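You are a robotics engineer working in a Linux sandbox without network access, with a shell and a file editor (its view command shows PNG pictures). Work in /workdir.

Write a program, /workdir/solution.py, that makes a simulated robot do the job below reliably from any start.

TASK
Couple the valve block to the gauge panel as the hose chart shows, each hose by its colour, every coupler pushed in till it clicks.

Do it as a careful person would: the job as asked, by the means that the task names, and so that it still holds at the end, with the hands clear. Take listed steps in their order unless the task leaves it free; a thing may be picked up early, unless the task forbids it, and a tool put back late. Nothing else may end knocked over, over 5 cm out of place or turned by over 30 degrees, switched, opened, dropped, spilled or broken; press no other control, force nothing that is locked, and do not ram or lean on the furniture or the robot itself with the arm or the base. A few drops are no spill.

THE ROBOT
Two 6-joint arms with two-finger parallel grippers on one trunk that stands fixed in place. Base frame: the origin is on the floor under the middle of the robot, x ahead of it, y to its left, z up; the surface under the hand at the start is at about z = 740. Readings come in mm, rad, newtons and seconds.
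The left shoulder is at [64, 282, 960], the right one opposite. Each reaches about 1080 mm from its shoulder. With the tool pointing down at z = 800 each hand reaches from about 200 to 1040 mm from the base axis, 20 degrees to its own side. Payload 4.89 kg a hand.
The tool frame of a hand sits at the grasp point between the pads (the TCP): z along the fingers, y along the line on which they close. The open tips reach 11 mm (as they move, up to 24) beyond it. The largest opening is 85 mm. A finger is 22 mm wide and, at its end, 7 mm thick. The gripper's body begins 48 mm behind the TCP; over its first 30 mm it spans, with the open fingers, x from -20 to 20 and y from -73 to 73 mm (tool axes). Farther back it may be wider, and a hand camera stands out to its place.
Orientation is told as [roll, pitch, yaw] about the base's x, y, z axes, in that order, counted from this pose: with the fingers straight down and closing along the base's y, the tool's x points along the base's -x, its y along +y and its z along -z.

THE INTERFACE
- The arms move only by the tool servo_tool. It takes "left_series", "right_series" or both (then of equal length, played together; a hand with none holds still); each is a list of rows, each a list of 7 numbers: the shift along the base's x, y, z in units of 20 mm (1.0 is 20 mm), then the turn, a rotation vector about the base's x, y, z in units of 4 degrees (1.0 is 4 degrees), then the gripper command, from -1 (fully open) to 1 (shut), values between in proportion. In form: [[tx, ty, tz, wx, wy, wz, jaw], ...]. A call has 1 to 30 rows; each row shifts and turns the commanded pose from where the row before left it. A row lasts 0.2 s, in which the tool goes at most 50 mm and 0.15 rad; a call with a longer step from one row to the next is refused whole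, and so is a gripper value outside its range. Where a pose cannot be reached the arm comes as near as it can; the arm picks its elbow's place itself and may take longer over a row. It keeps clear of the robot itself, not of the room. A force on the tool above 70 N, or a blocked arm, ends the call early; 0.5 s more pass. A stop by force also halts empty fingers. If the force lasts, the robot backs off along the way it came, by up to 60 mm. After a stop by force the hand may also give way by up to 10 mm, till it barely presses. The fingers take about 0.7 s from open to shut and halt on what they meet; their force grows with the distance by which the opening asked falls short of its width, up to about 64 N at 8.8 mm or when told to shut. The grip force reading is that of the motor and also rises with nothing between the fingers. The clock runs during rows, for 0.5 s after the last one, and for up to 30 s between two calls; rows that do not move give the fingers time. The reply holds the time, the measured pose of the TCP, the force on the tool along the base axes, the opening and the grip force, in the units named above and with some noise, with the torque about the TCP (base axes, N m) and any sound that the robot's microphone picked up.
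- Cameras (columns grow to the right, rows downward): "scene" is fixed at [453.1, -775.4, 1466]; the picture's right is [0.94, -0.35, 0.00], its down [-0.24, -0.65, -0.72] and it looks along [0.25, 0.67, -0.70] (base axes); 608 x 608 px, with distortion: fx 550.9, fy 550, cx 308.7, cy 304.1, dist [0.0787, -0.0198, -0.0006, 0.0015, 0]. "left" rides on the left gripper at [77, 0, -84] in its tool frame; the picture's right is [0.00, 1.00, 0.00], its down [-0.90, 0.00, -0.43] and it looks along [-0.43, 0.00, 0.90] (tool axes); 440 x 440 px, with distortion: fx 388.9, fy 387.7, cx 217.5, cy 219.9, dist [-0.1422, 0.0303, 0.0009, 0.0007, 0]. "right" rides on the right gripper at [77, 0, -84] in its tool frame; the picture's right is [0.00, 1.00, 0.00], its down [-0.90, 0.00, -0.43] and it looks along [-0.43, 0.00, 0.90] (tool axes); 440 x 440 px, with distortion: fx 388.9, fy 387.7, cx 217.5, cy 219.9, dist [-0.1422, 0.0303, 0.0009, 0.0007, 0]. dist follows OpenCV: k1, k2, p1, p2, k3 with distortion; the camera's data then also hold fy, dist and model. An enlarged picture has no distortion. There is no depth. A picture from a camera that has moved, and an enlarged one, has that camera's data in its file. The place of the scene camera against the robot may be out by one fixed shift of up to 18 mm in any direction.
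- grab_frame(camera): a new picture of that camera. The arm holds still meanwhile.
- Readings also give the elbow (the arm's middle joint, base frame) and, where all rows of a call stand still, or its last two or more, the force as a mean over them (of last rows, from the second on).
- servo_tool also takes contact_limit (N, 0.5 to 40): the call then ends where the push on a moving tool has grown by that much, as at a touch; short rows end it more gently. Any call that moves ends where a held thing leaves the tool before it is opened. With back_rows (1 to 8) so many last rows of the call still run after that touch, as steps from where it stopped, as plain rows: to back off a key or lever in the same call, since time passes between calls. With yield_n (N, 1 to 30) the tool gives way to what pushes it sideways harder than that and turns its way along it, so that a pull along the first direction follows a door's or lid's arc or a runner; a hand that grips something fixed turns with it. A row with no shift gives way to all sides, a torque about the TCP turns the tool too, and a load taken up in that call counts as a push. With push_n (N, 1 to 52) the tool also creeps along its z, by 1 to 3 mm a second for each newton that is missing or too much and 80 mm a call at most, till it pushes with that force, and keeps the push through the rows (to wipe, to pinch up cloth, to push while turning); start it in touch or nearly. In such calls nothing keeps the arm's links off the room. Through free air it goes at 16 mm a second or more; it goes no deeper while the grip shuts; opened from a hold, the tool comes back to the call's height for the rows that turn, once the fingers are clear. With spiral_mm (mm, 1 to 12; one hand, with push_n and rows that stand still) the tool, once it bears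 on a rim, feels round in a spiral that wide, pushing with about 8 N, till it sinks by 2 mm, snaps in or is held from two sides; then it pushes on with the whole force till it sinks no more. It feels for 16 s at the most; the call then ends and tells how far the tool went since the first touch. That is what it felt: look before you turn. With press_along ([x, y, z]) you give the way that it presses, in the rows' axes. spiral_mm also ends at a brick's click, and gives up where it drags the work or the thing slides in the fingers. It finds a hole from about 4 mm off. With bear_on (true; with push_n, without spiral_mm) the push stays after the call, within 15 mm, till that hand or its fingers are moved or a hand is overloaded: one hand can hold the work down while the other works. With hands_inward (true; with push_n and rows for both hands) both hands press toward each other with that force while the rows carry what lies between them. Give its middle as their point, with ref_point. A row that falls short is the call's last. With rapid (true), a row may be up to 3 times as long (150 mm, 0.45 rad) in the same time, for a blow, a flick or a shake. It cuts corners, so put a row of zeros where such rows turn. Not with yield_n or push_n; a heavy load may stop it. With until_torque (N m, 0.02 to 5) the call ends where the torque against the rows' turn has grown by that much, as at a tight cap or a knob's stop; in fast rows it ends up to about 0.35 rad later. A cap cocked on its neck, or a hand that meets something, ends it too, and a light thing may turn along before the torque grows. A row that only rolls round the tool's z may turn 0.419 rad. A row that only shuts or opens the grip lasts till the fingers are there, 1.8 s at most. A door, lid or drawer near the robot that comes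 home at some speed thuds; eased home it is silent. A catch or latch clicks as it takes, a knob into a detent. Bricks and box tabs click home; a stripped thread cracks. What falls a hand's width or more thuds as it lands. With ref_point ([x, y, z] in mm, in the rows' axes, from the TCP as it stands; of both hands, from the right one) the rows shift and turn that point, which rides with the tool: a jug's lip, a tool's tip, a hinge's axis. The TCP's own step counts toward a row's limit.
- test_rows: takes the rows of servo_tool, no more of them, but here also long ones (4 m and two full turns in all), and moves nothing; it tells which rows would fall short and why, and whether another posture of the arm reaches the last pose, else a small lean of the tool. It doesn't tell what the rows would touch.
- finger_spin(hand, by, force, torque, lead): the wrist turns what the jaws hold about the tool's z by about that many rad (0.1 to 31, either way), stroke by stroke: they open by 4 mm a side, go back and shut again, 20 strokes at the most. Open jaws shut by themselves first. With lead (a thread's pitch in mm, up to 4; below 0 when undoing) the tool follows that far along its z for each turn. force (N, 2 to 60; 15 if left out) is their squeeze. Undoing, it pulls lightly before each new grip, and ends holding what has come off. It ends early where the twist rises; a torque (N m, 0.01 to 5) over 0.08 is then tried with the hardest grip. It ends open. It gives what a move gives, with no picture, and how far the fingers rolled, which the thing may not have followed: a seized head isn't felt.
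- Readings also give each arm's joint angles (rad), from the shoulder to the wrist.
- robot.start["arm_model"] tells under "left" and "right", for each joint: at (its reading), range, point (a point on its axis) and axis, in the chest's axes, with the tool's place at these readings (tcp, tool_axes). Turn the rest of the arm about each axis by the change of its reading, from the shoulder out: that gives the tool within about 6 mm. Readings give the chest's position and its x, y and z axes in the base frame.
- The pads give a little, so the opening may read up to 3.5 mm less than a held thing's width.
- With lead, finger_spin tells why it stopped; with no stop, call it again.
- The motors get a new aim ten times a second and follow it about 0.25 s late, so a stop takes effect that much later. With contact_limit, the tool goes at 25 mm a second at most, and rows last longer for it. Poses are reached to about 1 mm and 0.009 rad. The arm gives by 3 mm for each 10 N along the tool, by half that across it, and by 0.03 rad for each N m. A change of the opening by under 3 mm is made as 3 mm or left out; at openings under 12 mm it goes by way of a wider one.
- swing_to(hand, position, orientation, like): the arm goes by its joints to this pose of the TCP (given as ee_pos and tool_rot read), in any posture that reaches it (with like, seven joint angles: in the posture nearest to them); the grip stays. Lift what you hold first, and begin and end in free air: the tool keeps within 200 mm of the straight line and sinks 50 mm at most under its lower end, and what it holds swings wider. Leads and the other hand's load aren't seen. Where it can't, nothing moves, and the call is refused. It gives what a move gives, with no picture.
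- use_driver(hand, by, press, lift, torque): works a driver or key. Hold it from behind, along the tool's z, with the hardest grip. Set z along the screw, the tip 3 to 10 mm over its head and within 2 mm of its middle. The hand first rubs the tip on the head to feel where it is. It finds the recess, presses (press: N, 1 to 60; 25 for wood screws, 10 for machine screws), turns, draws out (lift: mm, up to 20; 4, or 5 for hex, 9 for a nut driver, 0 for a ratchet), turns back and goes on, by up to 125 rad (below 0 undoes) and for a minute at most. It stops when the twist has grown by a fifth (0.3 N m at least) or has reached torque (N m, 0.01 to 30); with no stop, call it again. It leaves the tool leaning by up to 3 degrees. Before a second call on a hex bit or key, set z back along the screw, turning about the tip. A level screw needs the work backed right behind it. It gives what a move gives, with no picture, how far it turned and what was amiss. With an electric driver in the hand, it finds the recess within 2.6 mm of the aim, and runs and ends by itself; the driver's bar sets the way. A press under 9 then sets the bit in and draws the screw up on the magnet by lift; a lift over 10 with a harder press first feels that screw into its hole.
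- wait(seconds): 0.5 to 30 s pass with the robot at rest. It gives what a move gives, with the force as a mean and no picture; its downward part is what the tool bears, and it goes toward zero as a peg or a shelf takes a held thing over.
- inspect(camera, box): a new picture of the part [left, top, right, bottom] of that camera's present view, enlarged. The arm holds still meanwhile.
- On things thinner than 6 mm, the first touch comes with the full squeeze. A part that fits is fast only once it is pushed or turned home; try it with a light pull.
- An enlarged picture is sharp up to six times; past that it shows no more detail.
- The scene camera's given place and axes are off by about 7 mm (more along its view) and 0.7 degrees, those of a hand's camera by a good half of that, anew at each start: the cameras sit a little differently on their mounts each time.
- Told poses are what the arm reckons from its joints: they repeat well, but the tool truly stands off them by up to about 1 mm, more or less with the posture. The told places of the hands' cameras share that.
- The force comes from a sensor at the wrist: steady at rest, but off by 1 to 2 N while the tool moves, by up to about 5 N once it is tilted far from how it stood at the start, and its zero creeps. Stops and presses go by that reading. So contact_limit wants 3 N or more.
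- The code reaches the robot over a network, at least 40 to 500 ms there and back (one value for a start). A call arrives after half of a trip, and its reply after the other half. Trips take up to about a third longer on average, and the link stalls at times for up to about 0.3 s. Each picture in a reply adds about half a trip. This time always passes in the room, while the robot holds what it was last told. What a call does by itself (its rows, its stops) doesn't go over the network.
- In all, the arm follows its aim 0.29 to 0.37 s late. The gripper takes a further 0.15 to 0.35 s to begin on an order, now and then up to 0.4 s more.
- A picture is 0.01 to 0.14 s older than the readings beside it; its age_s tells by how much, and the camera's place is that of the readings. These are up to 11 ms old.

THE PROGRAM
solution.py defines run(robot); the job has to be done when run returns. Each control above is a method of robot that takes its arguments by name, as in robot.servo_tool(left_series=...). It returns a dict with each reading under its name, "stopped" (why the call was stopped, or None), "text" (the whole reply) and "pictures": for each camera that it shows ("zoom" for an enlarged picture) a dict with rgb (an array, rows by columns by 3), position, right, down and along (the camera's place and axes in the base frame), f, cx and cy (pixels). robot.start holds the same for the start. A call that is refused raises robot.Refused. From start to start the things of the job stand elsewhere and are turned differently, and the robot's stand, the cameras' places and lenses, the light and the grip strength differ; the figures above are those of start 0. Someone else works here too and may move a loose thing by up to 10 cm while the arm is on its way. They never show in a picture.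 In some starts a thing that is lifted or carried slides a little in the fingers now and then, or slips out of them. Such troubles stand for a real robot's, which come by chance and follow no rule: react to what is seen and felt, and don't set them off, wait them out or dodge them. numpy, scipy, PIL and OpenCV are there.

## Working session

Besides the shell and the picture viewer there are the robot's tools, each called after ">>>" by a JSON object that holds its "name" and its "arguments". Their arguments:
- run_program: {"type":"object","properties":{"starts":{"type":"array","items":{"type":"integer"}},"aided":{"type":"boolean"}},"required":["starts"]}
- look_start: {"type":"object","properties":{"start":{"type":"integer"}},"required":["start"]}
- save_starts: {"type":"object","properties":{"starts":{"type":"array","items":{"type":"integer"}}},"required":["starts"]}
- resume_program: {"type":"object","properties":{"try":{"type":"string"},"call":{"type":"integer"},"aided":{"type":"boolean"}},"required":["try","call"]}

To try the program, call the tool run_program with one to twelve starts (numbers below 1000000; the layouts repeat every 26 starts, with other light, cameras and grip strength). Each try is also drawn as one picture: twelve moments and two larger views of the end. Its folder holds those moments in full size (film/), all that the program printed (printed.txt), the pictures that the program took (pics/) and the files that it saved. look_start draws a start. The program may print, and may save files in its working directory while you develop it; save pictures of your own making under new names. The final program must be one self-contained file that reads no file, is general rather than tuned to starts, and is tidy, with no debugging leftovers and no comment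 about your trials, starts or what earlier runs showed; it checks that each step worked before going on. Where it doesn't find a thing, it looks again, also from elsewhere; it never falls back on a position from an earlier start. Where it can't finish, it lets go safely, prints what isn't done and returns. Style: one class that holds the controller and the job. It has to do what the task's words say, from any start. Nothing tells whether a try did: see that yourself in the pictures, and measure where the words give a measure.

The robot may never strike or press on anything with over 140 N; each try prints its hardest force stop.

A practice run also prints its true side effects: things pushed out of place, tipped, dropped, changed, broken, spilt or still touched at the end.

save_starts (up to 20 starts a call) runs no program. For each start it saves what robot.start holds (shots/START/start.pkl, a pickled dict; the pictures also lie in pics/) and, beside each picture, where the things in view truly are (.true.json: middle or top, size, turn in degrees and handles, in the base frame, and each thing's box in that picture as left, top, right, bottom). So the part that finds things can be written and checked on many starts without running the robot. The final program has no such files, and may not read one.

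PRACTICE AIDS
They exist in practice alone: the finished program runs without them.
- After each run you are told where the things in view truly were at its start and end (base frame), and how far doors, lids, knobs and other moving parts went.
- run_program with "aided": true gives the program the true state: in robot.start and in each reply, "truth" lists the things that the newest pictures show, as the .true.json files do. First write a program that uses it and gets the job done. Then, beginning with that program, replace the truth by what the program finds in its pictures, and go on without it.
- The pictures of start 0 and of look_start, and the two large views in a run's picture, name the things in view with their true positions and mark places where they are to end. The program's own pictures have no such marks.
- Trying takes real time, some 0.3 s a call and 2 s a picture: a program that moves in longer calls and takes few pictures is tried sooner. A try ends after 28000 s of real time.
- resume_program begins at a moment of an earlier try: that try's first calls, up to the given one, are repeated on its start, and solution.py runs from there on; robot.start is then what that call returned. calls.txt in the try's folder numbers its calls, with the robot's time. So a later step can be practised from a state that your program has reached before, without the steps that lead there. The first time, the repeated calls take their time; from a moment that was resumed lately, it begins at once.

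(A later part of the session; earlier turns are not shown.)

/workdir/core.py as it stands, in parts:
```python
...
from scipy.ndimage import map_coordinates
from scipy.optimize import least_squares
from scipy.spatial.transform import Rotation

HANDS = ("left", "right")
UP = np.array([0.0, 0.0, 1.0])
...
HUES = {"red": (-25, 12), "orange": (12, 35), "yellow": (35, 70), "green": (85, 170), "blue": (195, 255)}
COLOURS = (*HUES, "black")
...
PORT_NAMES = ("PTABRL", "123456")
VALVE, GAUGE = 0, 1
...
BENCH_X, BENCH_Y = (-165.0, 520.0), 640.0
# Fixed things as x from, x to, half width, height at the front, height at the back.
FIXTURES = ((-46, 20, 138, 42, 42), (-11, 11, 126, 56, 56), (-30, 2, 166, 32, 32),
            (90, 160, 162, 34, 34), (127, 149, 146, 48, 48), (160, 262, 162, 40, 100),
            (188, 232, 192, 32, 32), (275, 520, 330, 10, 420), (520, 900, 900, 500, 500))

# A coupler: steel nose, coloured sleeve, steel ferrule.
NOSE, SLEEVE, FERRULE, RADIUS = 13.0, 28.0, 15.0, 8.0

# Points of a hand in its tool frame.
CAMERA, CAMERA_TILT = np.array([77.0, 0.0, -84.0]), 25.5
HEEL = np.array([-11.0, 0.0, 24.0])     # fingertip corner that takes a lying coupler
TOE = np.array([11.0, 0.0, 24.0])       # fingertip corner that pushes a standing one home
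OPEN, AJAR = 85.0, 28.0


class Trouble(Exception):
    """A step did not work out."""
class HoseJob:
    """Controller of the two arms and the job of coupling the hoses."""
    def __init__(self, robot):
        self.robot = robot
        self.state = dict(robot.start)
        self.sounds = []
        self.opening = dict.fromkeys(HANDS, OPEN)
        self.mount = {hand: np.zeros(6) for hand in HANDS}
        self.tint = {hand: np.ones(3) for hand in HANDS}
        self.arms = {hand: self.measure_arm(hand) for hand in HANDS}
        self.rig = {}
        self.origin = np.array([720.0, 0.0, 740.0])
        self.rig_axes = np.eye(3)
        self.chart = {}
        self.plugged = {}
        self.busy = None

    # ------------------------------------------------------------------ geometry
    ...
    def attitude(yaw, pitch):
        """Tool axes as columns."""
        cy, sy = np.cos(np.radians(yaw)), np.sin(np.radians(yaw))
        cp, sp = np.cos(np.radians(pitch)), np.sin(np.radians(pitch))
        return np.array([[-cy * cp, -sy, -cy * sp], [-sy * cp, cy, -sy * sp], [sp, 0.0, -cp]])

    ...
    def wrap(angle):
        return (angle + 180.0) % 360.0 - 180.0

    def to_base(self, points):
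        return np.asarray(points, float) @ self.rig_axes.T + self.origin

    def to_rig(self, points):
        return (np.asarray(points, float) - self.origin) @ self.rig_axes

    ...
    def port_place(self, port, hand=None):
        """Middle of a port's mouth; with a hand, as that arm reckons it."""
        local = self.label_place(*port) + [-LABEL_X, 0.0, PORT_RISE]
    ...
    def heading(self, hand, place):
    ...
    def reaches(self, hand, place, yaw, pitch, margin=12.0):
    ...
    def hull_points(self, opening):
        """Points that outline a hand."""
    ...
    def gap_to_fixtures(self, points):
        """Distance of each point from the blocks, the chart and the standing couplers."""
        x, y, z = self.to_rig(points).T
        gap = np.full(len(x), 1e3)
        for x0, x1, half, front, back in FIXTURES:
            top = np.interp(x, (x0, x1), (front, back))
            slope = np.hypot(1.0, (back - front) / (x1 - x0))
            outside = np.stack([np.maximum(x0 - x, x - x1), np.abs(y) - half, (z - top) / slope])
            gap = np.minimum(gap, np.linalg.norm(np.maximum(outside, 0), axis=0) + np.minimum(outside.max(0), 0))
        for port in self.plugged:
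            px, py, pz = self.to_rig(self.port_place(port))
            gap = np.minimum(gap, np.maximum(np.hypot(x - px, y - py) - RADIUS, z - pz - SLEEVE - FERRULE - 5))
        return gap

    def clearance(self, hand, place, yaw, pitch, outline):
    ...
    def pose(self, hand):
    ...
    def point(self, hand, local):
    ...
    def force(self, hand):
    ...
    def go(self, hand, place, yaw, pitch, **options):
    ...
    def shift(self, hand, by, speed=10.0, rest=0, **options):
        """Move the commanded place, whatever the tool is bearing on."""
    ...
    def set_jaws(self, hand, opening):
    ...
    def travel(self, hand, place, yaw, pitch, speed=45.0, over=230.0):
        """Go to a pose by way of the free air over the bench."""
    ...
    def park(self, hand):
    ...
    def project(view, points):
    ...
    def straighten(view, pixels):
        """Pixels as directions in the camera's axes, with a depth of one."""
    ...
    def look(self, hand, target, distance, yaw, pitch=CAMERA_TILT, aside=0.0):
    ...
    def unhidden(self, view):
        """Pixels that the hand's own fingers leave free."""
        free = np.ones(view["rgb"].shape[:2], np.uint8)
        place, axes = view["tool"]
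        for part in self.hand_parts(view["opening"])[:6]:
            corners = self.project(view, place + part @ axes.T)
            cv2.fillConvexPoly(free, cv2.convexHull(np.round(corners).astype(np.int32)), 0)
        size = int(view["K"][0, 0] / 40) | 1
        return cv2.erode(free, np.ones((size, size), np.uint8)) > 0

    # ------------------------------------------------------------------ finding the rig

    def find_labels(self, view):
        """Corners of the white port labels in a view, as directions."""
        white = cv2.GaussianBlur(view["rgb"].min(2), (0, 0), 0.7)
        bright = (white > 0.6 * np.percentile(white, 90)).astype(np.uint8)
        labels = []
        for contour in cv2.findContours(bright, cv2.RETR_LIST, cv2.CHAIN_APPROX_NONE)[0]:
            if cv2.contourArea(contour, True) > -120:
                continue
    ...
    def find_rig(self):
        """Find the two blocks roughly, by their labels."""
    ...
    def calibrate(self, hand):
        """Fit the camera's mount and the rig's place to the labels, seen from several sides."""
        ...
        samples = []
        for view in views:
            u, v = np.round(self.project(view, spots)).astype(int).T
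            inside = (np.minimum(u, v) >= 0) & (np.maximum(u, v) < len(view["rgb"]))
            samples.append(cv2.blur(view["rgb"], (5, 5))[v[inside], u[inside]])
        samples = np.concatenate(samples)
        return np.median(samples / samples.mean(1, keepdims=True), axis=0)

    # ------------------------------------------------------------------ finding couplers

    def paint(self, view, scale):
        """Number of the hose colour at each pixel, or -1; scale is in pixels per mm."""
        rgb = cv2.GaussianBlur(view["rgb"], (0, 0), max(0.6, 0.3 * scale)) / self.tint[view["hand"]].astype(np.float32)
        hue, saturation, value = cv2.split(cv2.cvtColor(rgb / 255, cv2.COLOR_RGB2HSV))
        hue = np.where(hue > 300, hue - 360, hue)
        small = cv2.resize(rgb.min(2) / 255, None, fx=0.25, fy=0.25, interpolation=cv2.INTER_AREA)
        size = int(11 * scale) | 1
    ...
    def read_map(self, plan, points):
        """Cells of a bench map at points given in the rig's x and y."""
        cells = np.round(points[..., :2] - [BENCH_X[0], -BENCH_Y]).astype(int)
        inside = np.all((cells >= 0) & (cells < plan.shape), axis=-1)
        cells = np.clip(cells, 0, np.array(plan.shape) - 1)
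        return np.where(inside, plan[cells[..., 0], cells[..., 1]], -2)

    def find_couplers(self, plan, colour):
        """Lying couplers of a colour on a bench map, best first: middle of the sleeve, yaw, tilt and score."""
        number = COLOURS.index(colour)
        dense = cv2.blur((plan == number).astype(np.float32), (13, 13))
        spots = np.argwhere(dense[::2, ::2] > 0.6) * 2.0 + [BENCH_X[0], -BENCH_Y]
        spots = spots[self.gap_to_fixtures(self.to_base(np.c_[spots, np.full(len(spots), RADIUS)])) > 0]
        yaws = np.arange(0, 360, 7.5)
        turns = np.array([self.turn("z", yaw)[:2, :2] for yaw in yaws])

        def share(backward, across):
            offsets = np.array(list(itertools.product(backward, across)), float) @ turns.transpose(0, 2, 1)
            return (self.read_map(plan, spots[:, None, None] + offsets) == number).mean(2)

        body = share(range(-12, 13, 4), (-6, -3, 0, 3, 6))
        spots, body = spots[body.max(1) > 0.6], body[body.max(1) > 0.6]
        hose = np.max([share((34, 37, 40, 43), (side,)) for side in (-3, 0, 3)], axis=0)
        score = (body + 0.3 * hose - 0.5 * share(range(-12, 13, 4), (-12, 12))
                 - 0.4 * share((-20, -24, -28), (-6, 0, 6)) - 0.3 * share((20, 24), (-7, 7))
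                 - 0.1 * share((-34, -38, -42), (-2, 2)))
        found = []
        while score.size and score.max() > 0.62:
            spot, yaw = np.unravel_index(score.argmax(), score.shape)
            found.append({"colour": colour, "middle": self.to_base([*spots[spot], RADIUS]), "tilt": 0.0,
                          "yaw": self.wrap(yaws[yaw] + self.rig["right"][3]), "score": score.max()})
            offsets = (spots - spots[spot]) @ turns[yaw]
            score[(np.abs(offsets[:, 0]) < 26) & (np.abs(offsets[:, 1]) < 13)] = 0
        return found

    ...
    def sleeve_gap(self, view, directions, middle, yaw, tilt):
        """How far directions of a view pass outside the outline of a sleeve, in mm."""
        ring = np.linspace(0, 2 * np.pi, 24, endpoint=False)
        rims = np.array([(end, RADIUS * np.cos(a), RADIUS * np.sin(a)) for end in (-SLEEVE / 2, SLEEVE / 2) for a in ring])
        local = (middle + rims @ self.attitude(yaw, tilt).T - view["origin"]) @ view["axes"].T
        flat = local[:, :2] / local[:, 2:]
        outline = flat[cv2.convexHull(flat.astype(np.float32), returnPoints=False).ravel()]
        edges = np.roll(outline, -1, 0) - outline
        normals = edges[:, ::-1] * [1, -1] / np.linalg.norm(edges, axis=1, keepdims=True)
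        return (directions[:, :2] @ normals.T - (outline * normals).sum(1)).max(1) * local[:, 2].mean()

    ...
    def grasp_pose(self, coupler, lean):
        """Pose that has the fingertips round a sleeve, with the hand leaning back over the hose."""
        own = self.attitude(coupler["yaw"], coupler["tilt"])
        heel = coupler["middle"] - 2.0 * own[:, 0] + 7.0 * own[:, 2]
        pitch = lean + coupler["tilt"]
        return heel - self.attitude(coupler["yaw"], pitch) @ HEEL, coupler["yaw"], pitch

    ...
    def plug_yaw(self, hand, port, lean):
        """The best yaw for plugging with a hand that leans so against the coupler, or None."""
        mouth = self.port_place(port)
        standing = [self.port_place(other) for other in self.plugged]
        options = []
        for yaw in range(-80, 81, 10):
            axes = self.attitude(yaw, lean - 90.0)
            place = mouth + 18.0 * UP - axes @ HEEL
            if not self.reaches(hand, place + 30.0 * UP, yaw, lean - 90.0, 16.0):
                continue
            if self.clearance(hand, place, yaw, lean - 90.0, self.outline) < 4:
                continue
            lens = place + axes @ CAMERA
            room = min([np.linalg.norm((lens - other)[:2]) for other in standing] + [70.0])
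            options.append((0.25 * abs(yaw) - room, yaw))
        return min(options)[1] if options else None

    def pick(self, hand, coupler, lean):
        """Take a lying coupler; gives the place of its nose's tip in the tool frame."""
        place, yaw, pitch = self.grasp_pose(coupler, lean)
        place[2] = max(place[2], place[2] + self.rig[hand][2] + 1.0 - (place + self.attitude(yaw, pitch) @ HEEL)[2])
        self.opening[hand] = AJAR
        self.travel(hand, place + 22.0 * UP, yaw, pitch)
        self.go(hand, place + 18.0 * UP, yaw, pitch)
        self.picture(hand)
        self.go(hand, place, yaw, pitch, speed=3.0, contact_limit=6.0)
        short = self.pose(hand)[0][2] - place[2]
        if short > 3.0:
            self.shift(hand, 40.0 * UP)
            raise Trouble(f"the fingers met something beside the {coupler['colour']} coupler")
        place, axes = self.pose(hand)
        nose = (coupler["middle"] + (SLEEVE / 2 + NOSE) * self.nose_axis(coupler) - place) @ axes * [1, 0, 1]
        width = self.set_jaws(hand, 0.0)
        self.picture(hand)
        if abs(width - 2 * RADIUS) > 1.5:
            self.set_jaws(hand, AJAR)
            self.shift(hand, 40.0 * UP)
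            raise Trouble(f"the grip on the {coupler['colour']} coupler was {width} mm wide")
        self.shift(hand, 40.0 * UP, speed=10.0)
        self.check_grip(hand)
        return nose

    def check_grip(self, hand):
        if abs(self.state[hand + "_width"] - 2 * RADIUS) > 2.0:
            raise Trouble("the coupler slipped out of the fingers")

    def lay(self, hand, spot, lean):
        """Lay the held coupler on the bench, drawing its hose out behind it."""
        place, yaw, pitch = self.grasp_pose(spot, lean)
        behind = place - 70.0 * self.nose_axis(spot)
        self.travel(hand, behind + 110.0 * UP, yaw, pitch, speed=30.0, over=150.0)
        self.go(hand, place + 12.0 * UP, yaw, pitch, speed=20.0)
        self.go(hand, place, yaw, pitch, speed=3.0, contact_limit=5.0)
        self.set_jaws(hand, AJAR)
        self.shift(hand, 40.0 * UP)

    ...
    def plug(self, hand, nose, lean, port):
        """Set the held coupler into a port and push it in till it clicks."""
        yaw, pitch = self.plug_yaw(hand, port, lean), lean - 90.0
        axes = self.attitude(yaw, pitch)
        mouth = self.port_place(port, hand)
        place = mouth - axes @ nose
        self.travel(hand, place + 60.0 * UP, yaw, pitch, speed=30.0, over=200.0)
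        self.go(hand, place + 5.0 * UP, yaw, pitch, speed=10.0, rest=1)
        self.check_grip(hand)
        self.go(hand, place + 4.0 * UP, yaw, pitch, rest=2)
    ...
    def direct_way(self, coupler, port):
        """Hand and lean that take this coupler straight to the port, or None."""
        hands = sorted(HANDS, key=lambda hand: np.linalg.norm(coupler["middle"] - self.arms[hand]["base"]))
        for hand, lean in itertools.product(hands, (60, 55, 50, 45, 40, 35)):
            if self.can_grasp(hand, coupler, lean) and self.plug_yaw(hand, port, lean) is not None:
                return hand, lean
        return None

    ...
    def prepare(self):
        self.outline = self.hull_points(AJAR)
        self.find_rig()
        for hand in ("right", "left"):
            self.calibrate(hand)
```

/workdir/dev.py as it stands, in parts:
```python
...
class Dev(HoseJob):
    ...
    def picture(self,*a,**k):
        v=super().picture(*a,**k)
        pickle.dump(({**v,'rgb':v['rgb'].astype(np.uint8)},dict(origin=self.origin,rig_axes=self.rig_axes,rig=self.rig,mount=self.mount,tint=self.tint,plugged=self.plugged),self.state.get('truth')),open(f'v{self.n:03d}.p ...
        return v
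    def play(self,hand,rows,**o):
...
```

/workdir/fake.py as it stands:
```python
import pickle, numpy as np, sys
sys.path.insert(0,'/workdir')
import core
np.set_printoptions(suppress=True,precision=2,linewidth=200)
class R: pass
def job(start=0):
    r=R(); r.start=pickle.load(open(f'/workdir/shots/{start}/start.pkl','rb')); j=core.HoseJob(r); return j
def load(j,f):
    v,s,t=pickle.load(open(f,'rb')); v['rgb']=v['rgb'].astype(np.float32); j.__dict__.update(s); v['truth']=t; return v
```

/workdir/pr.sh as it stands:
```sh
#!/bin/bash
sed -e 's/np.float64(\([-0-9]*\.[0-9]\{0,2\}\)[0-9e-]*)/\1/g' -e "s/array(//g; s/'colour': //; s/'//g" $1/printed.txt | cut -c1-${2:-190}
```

View /workdir/v/a.png

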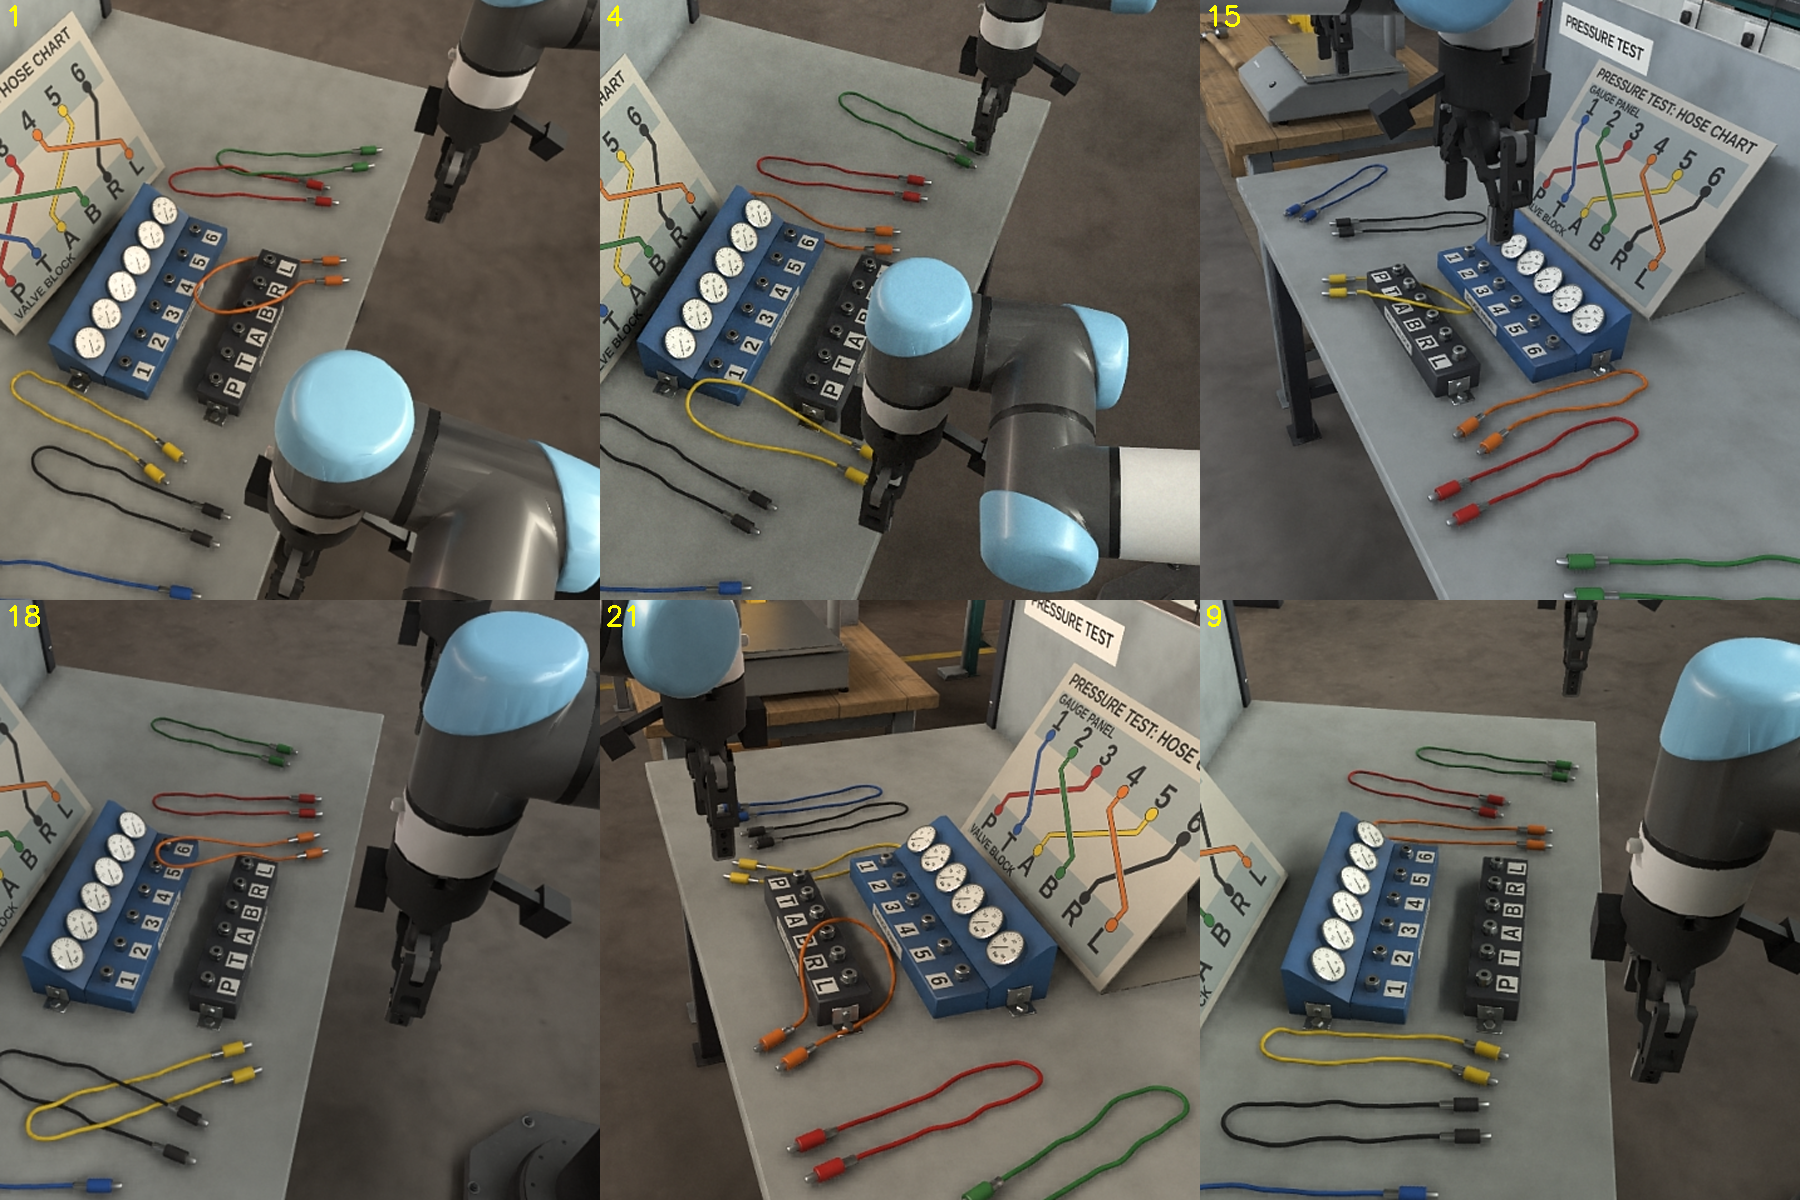

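```bash
cd /workdir && cp core.py core_v1.py && python3 - <<'EOF'
s=open('core.py').read()
def rep(a,b,n=1):
    global s
    assert s.count(a)>=1,a
    s=s.replace(a,b) if n==0 else s.replace(a,b,n)
rep('''from scipy.optimize import least_squares
''','''from scipy.optimize import least_squares
from scipy.sparse.csgraph import connected_components, dijkstra, minimum_spanning_tree
from scipy.spatial.distance import cdist
''')
rep('''FIXTURES = ((-46, 20, 138, 42, 42), (-11, 11, 126, 56, 56), (-30, 2, 166, 32, 32),
            (90, 160, 162, 34, 34), (127, 149, 146, 48, 48), (160, 262, 162, 40, 100),
            (188, 232, 192, 32, 32), (275, 520, 330, 10, 420), (520, 900, 900, 500, 500))

# A coupler: steel nose, coloured sleeve, steel ferrule.
NOSE, SLEEVE, FERRULE, RADIUS = 13.0, 28.0, 15.0, 8.0
''','''VALVE_BLOCK = ((-46, 20, 138, 42, 42), (-11, 11, 126, 56, 56), (-30, 2, 166, 32, 32))
GAUGE_PANEL = ((90, 160, 162, 34, 34), (127, 149, 146, 48, 48), (160, 262, 162, 40, 100), (188, 232, 192, 32, 32))
CHART, BACK_WALL = ((275, 520, 330, 10, 420),), ((520, 900, 900, 500, 500),)
FIXTURES = VALVE_BLOCK + GAUGE_PANEL + CHART + BACK_WALL

# A hose has a coupler at each end: steel nose, coloured sleeve, steel ferrule.
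HOSE, NOSE, SLEEVE, FERRULE, RADIUS = 500.0, 13.0, 28.0, 15.0, 8.0

# Cells of a bench map hold the number of a colour, or one of these.
BARE, UNSEEN = -1, -2
''')
rep('''OPEN, AJAR = 85.0, 28.0
''','''OPEN, AJAR = 85.0, 28.0
STIFFNESS = 2.0                         # N for each mm that a pushing hand is held back
''')
rep('''        self.chart = {}
        self.plugged = {}
        self.busy = None
''','''        self.outline = self.hull_points(AJAR)
        self.chart = {}         # colour -> its gauge port and its valve port
        self.side = {}          # colour -> 1 if the hose lies on the left, -1 on the right
        self.standing = {}      # port -> colour of the coupler that stands in it
        self.clicked = set()
        self.awkward = []       # places where a coupler could not be taken
        self.held = None        # where the held coupler lay, and the hand's lean against it
        self.busy = None
''')
rep('for port in self.plugged:','for port in self.standing:')
# cut everything from "finding couplers" on
s=s[:s.index('    # ------------------------------------------------------------------ finding couplers')]
rep('''    # ------------------------------------------------------------------ finding the rig
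''','''    def facing(self, view, fixtures, margin=3.0):
        """Pixels whose line of sight meets one of these fixtures."""
        size = len(view["rgb"])
        grid = np.mgrid[:size:2, :size:2][::-1]
        rays = self.straighten(view, grid.reshape(2, -1).T) @ view["axes"] @ self.rig_axes
        hit = np.zeros(len(rays), bool)
        for x0, x1, half, front, back in fixtures:
            slope = (back - front) / (x1 - x0)
            normals = np.array([(-1, 0, 0), (1, 0, 0), (0, -1, 0), (0, 1, 0), (0, 0, -1), (-slope, 0, 1)])
            room = np.array([-x0, x1, half, half, 0, front - slope * x0]) + margin - normals @ self.to_rig(view["origin"])
            rate = rays @ normals.T + 1e-9
            hit |= np.where(rate < 0, room / rate, 0).max(1) < np.where(rate > 0, room / rate, np.inf).min(1)
        return hit.reshape(grid.shape[1:]).repeat(2, 0).repeat(2, 1)[:size, :size]

    def sample(self, view, image, points, outside):
        """Values of an image at the pixels where a view shows these points."""
        u, v = np.round(self.project(view, points)).astype(int).T
        inside = (np.minimum(u, v) >= 0) & (np.maximum(u, v) < len(image))
        return np.where(inside, image[v * inside, u * inside], outside).reshape(np.shape(points)[:-1])

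    def paint(self, view, distance):
        """Number of the hose colour at each pixel, or BARE, for things at about this distance."""
        scale = view["K"][0, 0] / distance
        rgb = cv2.GaussianBlur(view["rgb"], (0, 0), max(0.6, 0.3 * scale)) / self.tint[view["hand"]].astype(np.float32)
        hue, saturation, value = cv2.split(cv2.cvtColor(rgb / 255, cv2.COLOR_RGB2HSV))
        hue = np.where(hue > 300, hue - 360, hue)
        small = cv2.resize(rgb.min(2) / 255, None, fx=0.25, fy=0.25, interpolation=cv2.INTER_AREA)
        ground = cv2.resize(cv2.morphologyEx(small, cv2.MORPH_CLOSE, self.disc(11 * scale)), value.shape[::-1])
        painted = np.full(value.shape, BARE, np.int8)
        painted[(value < 0.6 * ground) & (saturation < 0.3)] = COLOURS.index("black")
        for number, (low, high) in enumerate(HUES.values()):
            painted[(hue >= low) & (hue < high) & (saturation > 0.3) & (saturation * value > 0.045)] = number
        return painted

    @staticmethod
    def disc(width):
        return cv2.getStructuringElement(cv2.MORPH_ELLIPSE, (int(width) | 1, int(width) | 1))

    # ------------------------------------------------------------------ finding the rig
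''')
open('part1.py','w').write(s)
EOF
cat > part2.py <<'EOF'
    # ------------------------------------------------------------------ reading the chart

    def read_chart(self):
        """Which two ports each colour joins, from the dots at the ends of the chart's lines."""
        for y, distance, pitch in ((0, 520, -25), (-90, 560, -15), (90, 560, -15), (0, 600, -5), (0, 460, -35)):
            hand = self.busy if y == 0 else HANDS[y < 0]
            view = self.look(hand, self.to_base([400.0, y, 130.0]), distance, 0.0, pitch)
            rows = view and self.chart_rows(view, distance)
            if rows:
                self.chart = {colour: ((GAUGE, rows[0].index(colour)), (VALVE, rows[1].index(colour)))
                              for colour in COLOURS}
                return
        raise Trouble("the hose chart could not be read")

    def chart_rows(self, view, distance):
        """The colours of the chart's upper and lower dots from left to right, or None."""
        on_chart = self.unhidden(view) & self.facing(view, CHART) & ~self.facing(view, GAUGE_PANEL, 8.0)
        painted = np.where(on_chart, self.paint(view, distance), BARE)
        depths = {colour: cv2.distanceTransform((painted == number).astype(np.uint8), cv2.DIST_L2, 5)
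                  for number, colour in enumerate(COLOURS)}
        dots, radii = {}, []
        for colour in HUES:
            depth, pair = cv2.GaussianBlur(depths[colour], (0, 0), 1.0), []
            for _ in range(2):
                _, radius, _, pixel = cv2.minMaxLoc(depth)
                cv2.circle(depth, pixel, 30, 0.0, -1)
                pair.append(self.straighten(view, pixel)[0])
                radii.append(radius)
            dots[colour] = sorted(pair, key=lambda dot: -dot[1])
        if min(radii) < 0.6 * max(radii) or min(radii) < 2.5:
            return None
        rows = []
        for row in (0, 1):
            order = sorted(HUES, key=lambda colour: -dots[colour][row][0])
            seen = np.array([dots[colour][row] for colour in order])
            for gap in range(6):
                step, first = np.polyfit(np.delete(np.arange(6), gap), seen, 1)
                line = first + np.arange(6)[:, None] * step
                around = line[gap] + np.array(list(itertools.product(np.linspace(-0.15, 0.15, 9), repeat=2))) @ [
                    step, np.cross(step, UP)]
                dark = self.sample(view, depths["black"], view["origin"] + distance * around @ view["axes"], 0.0)
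                even = np.abs(np.delete(line, gap, 0) - seen).max() < 0.15 * np.linalg.norm(step)
                if even and dark.max() > 0.7 * np.median(radii):
                    rows.append(order[:gap] + ["black"] + order[gap:])
            if len(rows) != row + 1:
                return None
        return rows

    # ------------------------------------------------------------------ finding couplers on the bench

    def top_view(self, view):
        """The painted view as a map of the bench, one cell per mm."""
        painted = self.paint(view, view["origin"][2] - self.origin[2])
        painted = np.where(self.unhidden(view) & ~self.facing(view, FIXTURES), painted, UNSEEN)
        x, y = np.mgrid[BENCH_X[0]:BENCH_X[1], -BENCH_Y:BENCH_Y]
        return self.sample(view, painted, self.to_base(np.dstack([x, y, np.full(x.shape, RADIUS)])), UNSEEN)

    def survey(self, strips):
        """A map of the bench, from views over these distances to the left of the rig."""
        plan = np.full((int(BENCH_X[1] - BENCH_X[0]), int(2 * BENCH_Y)), UNSEEN, np.int8)
        nearest = np.full(plan.shape, np.inf)
        for y in strips:
            view = self.look(HANDS[y < 0] if y else self.busy, self.to_base([20.0, y, 0.0]), 420.0, 0.0, 20.0)
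            if view:
                part, off = self.top_view(view), np.abs(np.arange(-BENCH_Y, BENCH_Y) - y)
                better = (part != UNSEEN) & (off < nearest)
                plan, nearest = np.where(better, part, plan), np.where(better, off, nearest)
        return plan

    @staticmethod
    def read_map(plan, points):
        """Cells of a bench map at points given in the rig's x and y."""
        cells = np.round(points[..., :2] - [BENCH_X[0], -BENCH_Y]).astype(int)
        inside = np.all((cells >= 0) & (cells < plan.shape), axis=-1)
        return np.where(inside, plan[cells[..., 0] * inside, cells[..., 1] * inside], UNSEEN)

    def cells_beside(self, plan, coupler, backward, across):
        """Cells of a bench map in a grid that is laid out from the middle of a coupler."""
        grid = np.array(list(itertools.product(backward, across, [0.0])), float)
        return self.read_map(plan, self.to_rig(coupler["middle"] + grid @ self.turn("z", coupler["yaw"]).T))

    def crowding(self, plan, coupler):
        """The share of the room for the fingers that other things take up."""
        return np.mean(self.cells_beside(plan, coupler, range(-10, 25, 2), [*range(-22, -11, 2), *range(12, 23, 2)]) > BARE)

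    def find_couplers(self, plan, colour):
        """Lying couplers of a colour on a bench map, best first: middle of the sleeve, yaw, tilt and score."""
        number = COLOURS.index(colour)
        dense = cv2.blur((plan == number).astype(np.float32), (13, 13))
        spots = np.argwhere(dense[::2, ::2] > 0.55) * 2.0 + [BENCH_X[0], -BENCH_Y]
        yaws = np.arange(0, 360, 7.5)
        turns = np.array([self.turn("z", yaw)[:2, :2] for yaw in yaws])

        def share(backward, across):
            offsets = np.array(list(itertools.product(backward, across)), float) @ turns.transpose(0, 2, 1)
            return (self.read_map(plan, spots[:, None, None] + offsets) == number).mean(2)

        body = share(range(-12, 13, 4), (-6, -3, 0, 3, 6))
        spots, body = spots[body.max(1) > 0.6], body[body.max(1) > 0.6]
        hose = np.max([share((34, 37, 40, 43), (side,)) for side in (-3, 0, 3)], axis=0)
        score = (body + 0.3 * hose - 0.5 * share(range(-12, 13, 4), (-12, 12))
                 - 0.4 * share((-20, -24, -28), (-6, 0, 6)) - 0.3 * share((20, 24), (-7, 7))
                 - 0.1 * share((-34, -38, -42), (-2, 2)))
        found = []
        while score.size and score.max() > 0.85:
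            spot, yaw = np.unravel_index(score.argmax(), score.shape)
            found.append({"colour": colour, "middle": self.to_base([*spots[spot], RADIUS]), "tilt": 0.0,
                          "yaw": self.wrap(yaws[yaw] + self.rig["right"][3]), "score": score.max()})
            offsets = (spots - spots[spot]) @ turns[yaw]
            score[(np.abs(offsets[:, 0]) < 26) & (np.abs(offsets[:, 1]) < 13)] = 0
        return found

    def nose_axis(self, coupler):
        return self.attitude(coupler["yaw"], coupler["tilt"])[:, 0]

    def sleeve_gap(self, view, directions, middle, yaw, tilt):
        """How far directions of a view pass outside the outline of a sleeve, in mm."""
        ring = np.linspace(0, 2 * np.pi, 24, endpoint=False)
        rims = np.array([(end, RADIUS * np.cos(a), RADIUS * np.sin(a)) for end in (-SLEEVE / 2, SLEEVE / 2) for a in ring])
        local = (middle + rims @ self.attitude(yaw, tilt).T - view["origin"]) @ view["axes"].T
        flat = local[:, :2] / local[:, 2:]
        outline = flat[cv2.convexHull(flat.astype(np.float32), returnPoints=False).ravel()]
        edges = np.roll(outline, -1, 0) - outline
        normals = edges[:, ::-1] * [1, -1] / np.linalg.norm(edges, axis=1, keepdims=True)
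        return (directions[:, :2] @ normals.T - (outline * normals).sum(1)).max(1) * local[:, 2].mean()

    def fit_sleeve(self, sightings):
        """A coupler's pose from the outline of its sleeve, or None; a single view leaves height and tilt as they are.

        Each sighting is a view and the coupler as it was roughly placed for that view.
        """
        outlines = []
        for view, coupler in sightings:
            distance = np.linalg.norm(coupler["middle"] - view["origin"])
            scale = view["K"][0, 0] / distance
            mask = ((self.paint(view, distance) == COLOURS.index(coupler["colour"])) & self.unhidden(view)).astype(np.uint8)
            for step, width in ((cv2.MORPH_CLOSE, 2.5), (cv2.MORPH_OPEN, 3.0)):
                mask = cv2.morphologyEx(mask, step, self.disc(width * scale))
            contours = cv2.findContours(mask, cv2.RETR_EXTERNAL, cv2.CHAIN_APPROX_NONE)[0]
            if not contours:
                return None
            directions = self.straighten(view, np.concatenate(contours)[::2])
            near = np.abs(self.sleeve_gap(view, directions, coupler["middle"], coupler["yaw"], coupler["tilt"])) < 7
            if near.sum() < 16 * scale:
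                return None
            outlines.append((view, directions[near], scale))
        x = np.r_[coupler["middle"], coupler["yaw"], coupler["tilt"], 0.0]
        free = np.diag([1.0, 1.0, 1.0, 4.0, 4.0, 1.0])[[0, 1, 3, 5] if len(sightings) == 1 else slice(None)]

        def misses(change):
            *middle, yaw, tilt, swell = x + change @ free
            gaps = [self.sleeve_gap(view, directions, middle, yaw, tilt) - swell for view, directions, _ in outlines]
            return np.r_[np.concatenate(gaps), tilt / 30, swell]

        for tolerance in (2.0, 0.4):
            fit = least_squares(misses, np.zeros(len(free)), loss="cauchy", f_scale=tolerance, max_nfev=40)
            x = x + fit.x @ free
        share = (np.abs(fit.fun) < 0.8).sum() / sum((SLEEVE + 2 * RADIUS) * scale for _, _, scale in outlines)
        if share < 0.6 or abs(x[5]) > 1.1:
            return None
        return {**coupler, "middle": x[:3], "yaw": self.wrap(x[3]), "tilt": x[4], "fit": share, "swell": x[5]}

    def examine(self, coupler):
        """The exact pose of a coupler, from close views on either side of it, or None."""
        hand = HANDS[int(self.to_rig(coupler["middle"])[1] < 0)]
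        sightings = []
        for aside in (45.0, -45.0):
            whole = self.look(hand, coupler["middle"], 280.0, coupler["yaw"], 20.0, aside)
            found = [c for c in (self.find_couplers(self.top_view(whole), coupler["colour"]) if whole else [])
                     if np.linalg.norm(c["middle"] - coupler["middle"]) < 20]
            if not found:
                return None
            coupler = min(found, key=lambda c: np.linalg.norm(c["middle"] - coupler["middle"]))
            sightings.append((self.picture(hand, (whole, coupler["middle"])), coupler))
        fitted = self.fit_sleeve(sightings)
        if fitted is None or not 2.0 < self.to_rig(fitted["middle"])[2] < 45.0:
            return None
        fitted["flat"] = self.to_rig(fitted["middle"])[2] < RADIUS + 2.5 and abs(fitted["tilt"]) < 7
        if fitted["flat"]:
            fitted["middle"][2], fitted["tilt"] = self.origin[2] + RADIUS, 0.0
        return fitted

    def find_end(self, colour, port):
        """The loose coupler of a hose that is best taken to this port, and the bench map; None if none is at hand."""
        side = self.side[colour]
        for strips in ((470 * side, 260 * side), (0, -260 * side, -470 * side)):
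            plan = self.survey(strips)
            couplers = self.find_couplers(plan, colour)
            handy = [c for c in couplers if all(np.linalg.norm(c["middle"] - place) > 12 for place in self.awkward)]
            handy.sort(key=lambda c: 1500 * max(1.2 - c["score"], 0) + 1500 * self.crowding(plan, c)
                       + 100 * (self.direct_way(c, port) is None) + np.linalg.norm(c["middle"] - self.port_place(port)))
            for coupler in handy[:3]:
                fitted = self.examine(coupler)
                if fitted:
                    return fitted, plan
            if len(handy) < len(couplers):
                break
        return None

    def order_of_work(self):
        """The colours: a hose before those that it lies on, and otherwise the ones nearest to the rig first."""
        first = 1 if self.busy == "left" else -1
        plan = self.survey([first * y for y in (260, 470, -260, -470)])
        masks = {colour: (plan == number).astype(np.uint8) for number, colour in enumerate(COLOURS)}
        offset, covered = {}, {}
        for colour, mask in masks.items():
            across = np.nonzero(cv2.morphologyEx(mask, cv2.MORPH_OPEN, self.disc(3)))[1] - BENCH_Y
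            offset[colour] = np.median(across) if len(across) else 0.0
            self.side[colour] = 1 if offset[colour] >= 0 else -1
            between = np.zeros(mask.shape, bool)
            for angle, reach in itertools.product(np.radians(np.arange(0, 180, 15)), (6, 10, 15)):
                step = np.round(reach * np.array([np.cos(angle), np.sin(angle)])).astype(int)
                between |= (np.roll(mask, step, (0, 1)) & np.roll(mask, -step, (0, 1))) > 0
            for other in COLOURS:
                covered[colour, other] = np.sum(between & (masks[other] > 0)) if other != colour else 0
        order, left = [], list(COLOURS)
        while left:
            order.append(min(left, key=lambda colour: (
                sum(covered[colour, other] > 2 * covered[other, colour] + 15 for other in left), abs(offset[colour]))))
            left.remove(order[-1])
        return order

    # ------------------------------------------------------------------ taking and laying couplers

    def grasp_pose(self, coupler, lean):
        """Pose that has the fingertips round a sleeve, with the hand leaning back over the hose."""
        own = self.attitude(coupler["yaw"], coupler["tilt"])
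        heel = coupler["middle"] - 2.0 * own[:, 0] + 7.0 * own[:, 2]
        pitch = lean + coupler["tilt"]
        return heel - self.attitude(coupler["yaw"], pitch) @ HEEL, coupler["yaw"], pitch

    def can_grasp(self, hand, coupler, lean):
        place, yaw, pitch = self.grasp_pose(coupler, lean)
        return (0 <= pitch <= 62 and self.reaches(hand, place, yaw, pitch, 16.0)
                and self.clearance(hand, place, yaw, pitch, self.outline) > 5)

    def plug_yaw(self, hand, port, lean):
        """The best yaw for plugging with a hand that leans so against the coupler, or None."""
        mouth = self.port_place(port)
        others = [self.port_place(other) for other in self.standing if other != port]
        options = []
        for yaw in range(-80, 81, 10):
            axes = self.attitude(yaw, lean - 90.0)
            place = mouth + 18.0 * UP - axes @ HEEL
            if not self.reaches(hand, place + 30.0 * UP, yaw, lean - 90.0, 16.0):
                continue
            if self.clearance(hand, place, yaw, lean - 90.0, self.outline) < 4:
                continue
            lens = place + axes @ CAMERA
            room = min([np.linalg.norm((lens - other)[:2]) for other in others] + [70.0])
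            options.append((0.25 * abs(yaw) - room, yaw))
        return min(options)[1] if options else None

    def direct_way(self, coupler, port):
        """Hand and lean that take this coupler straight to the port, or None."""
        hands = sorted(HANDS, key=lambda hand: np.linalg.norm(coupler["middle"] - self.arms[hand]["base"]))
        for hand, lean in itertools.product(hands, (60, 55, 50, 45, 40, 35)):
            if self.can_grasp(hand, coupler, lean) and self.plug_yaw(hand, port, lean) is not None:
                return hand, lean
        return None

    def anchor(self, colour):
        """Where a hose leaves the coupler that stands in a port, or None."""
        ports = [port for port in self.chart[colour] if port in self.standing]
        return self.port_place(ports[0]) + (SLEEVE + FERRULE) * UP if ports else None

    def free_spots(self, coupler, plan):
        """Poses on the open bench that a coupler's hose reaches to, the nearest and clearest first."""
        anchor, spots = self.anchor(coupler["colour"]), []
        for x, y, yaw in itertools.product(range(-110, 101, 30), range(-480, 481, 40), range(-120, 121, 20)):
            spot = {**coupler, "middle": self.to_base([x, y, RADIUS]), "yaw": float(yaw), "tilt": 0.0}
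            if (abs(y) < 220 and x > -100) or (anchor is not None and np.linalg.norm(spot["middle"] - anchor) > 370):
                continue
            near = self.cells_beside(plan, spot, range(-36, 57, 4), range(-32, 33, 4))
            behind = self.cells_beside(plan, spot, range(60, 141, 5), range(-30, 31, 5))
            clutter = np.mean(near != BARE) + 0.3 * np.mean((behind > BARE) & (behind != COLOURS.index(coupler["colour"])))
            spots.append((np.linalg.norm(spot["middle"] - coupler["middle"]) + 2 * abs(self.wrap(yaw - coupler["yaw"]))
                          + 3000 * clutter, spot))
        return [spot for _, spot in sorted(spots, key=lambda pair: pair[0])]

    def staging_way(self, coupler, port, plan):
        """Hand, lean and spot for laying a coupler where it can be taken to the port from, or None."""
        ways = [way for way in itertools.product(HANDS, (20, 0, 40)) if self.can_grasp(way[0], coupler, way[1])]
        spots = self.free_spots(coupler, plan) if ways else []
        for least, spot in itertools.product((50, 40), spots):
            way = next((way for way in ways if self.can_grasp(way[0], spot, way[1])), None)
            settled = ({**spot, "middle": spot["middle"] - 20 * self.nose_axis(spot), "yaw": spot["yaw"] + turn}
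                       for turn in (-12, 12))
            if way and all((self.direct_way(pose, port) or (None, 0))[1] >= least for pose in settled):
                return (*way, spot)
        return None

    def pick(self, hand, coupler, lean):
        """Take a lying coupler; gives the place of its nose's tip in the tool frame."""
        place, yaw, pitch = self.grasp_pose(coupler, lean)
        self.opening[hand] = AJAR
        self.travel(hand, place + 22.0 * UP, yaw, pitch)
        self.go(hand, place + 18.0 * UP, yaw, pitch, rest=1)
        seen = self.fit_sleeve([(self.picture(hand), coupler)])
        if seen and np.linalg.norm(seen["middle"] - coupler["middle"]) > 2.0:
            coupler = seen
            place, yaw, pitch = self.grasp_pose(coupler, lean)
            self.go(hand, place + 14.0 * UP, yaw, pitch, rest=1)
        self.go(hand, place - (4.0 if coupler["flat"] else 0.0) * UP, yaw, pitch, speed=3.0, contact_limit=5.0)
        short = self.pose(hand)[0][2] - place[2]
        if short > 2.5:
            self.awkward.append(coupler["middle"])
            raise Trouble(f"the fingers met something beside the {coupler['colour']} coupler")
        if coupler["flat"]:
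            coupler = {**coupler, "middle": coupler["middle"] + (short + 1.0) * UP}
        if self.state["stopped"]:
            self.shift(hand, 1.2 * UP)
        width = self.set_jaws(hand, 0.0)
        if abs(width - 2 * RADIUS) > 1.2:
            self.awkward.append(coupler["middle"])
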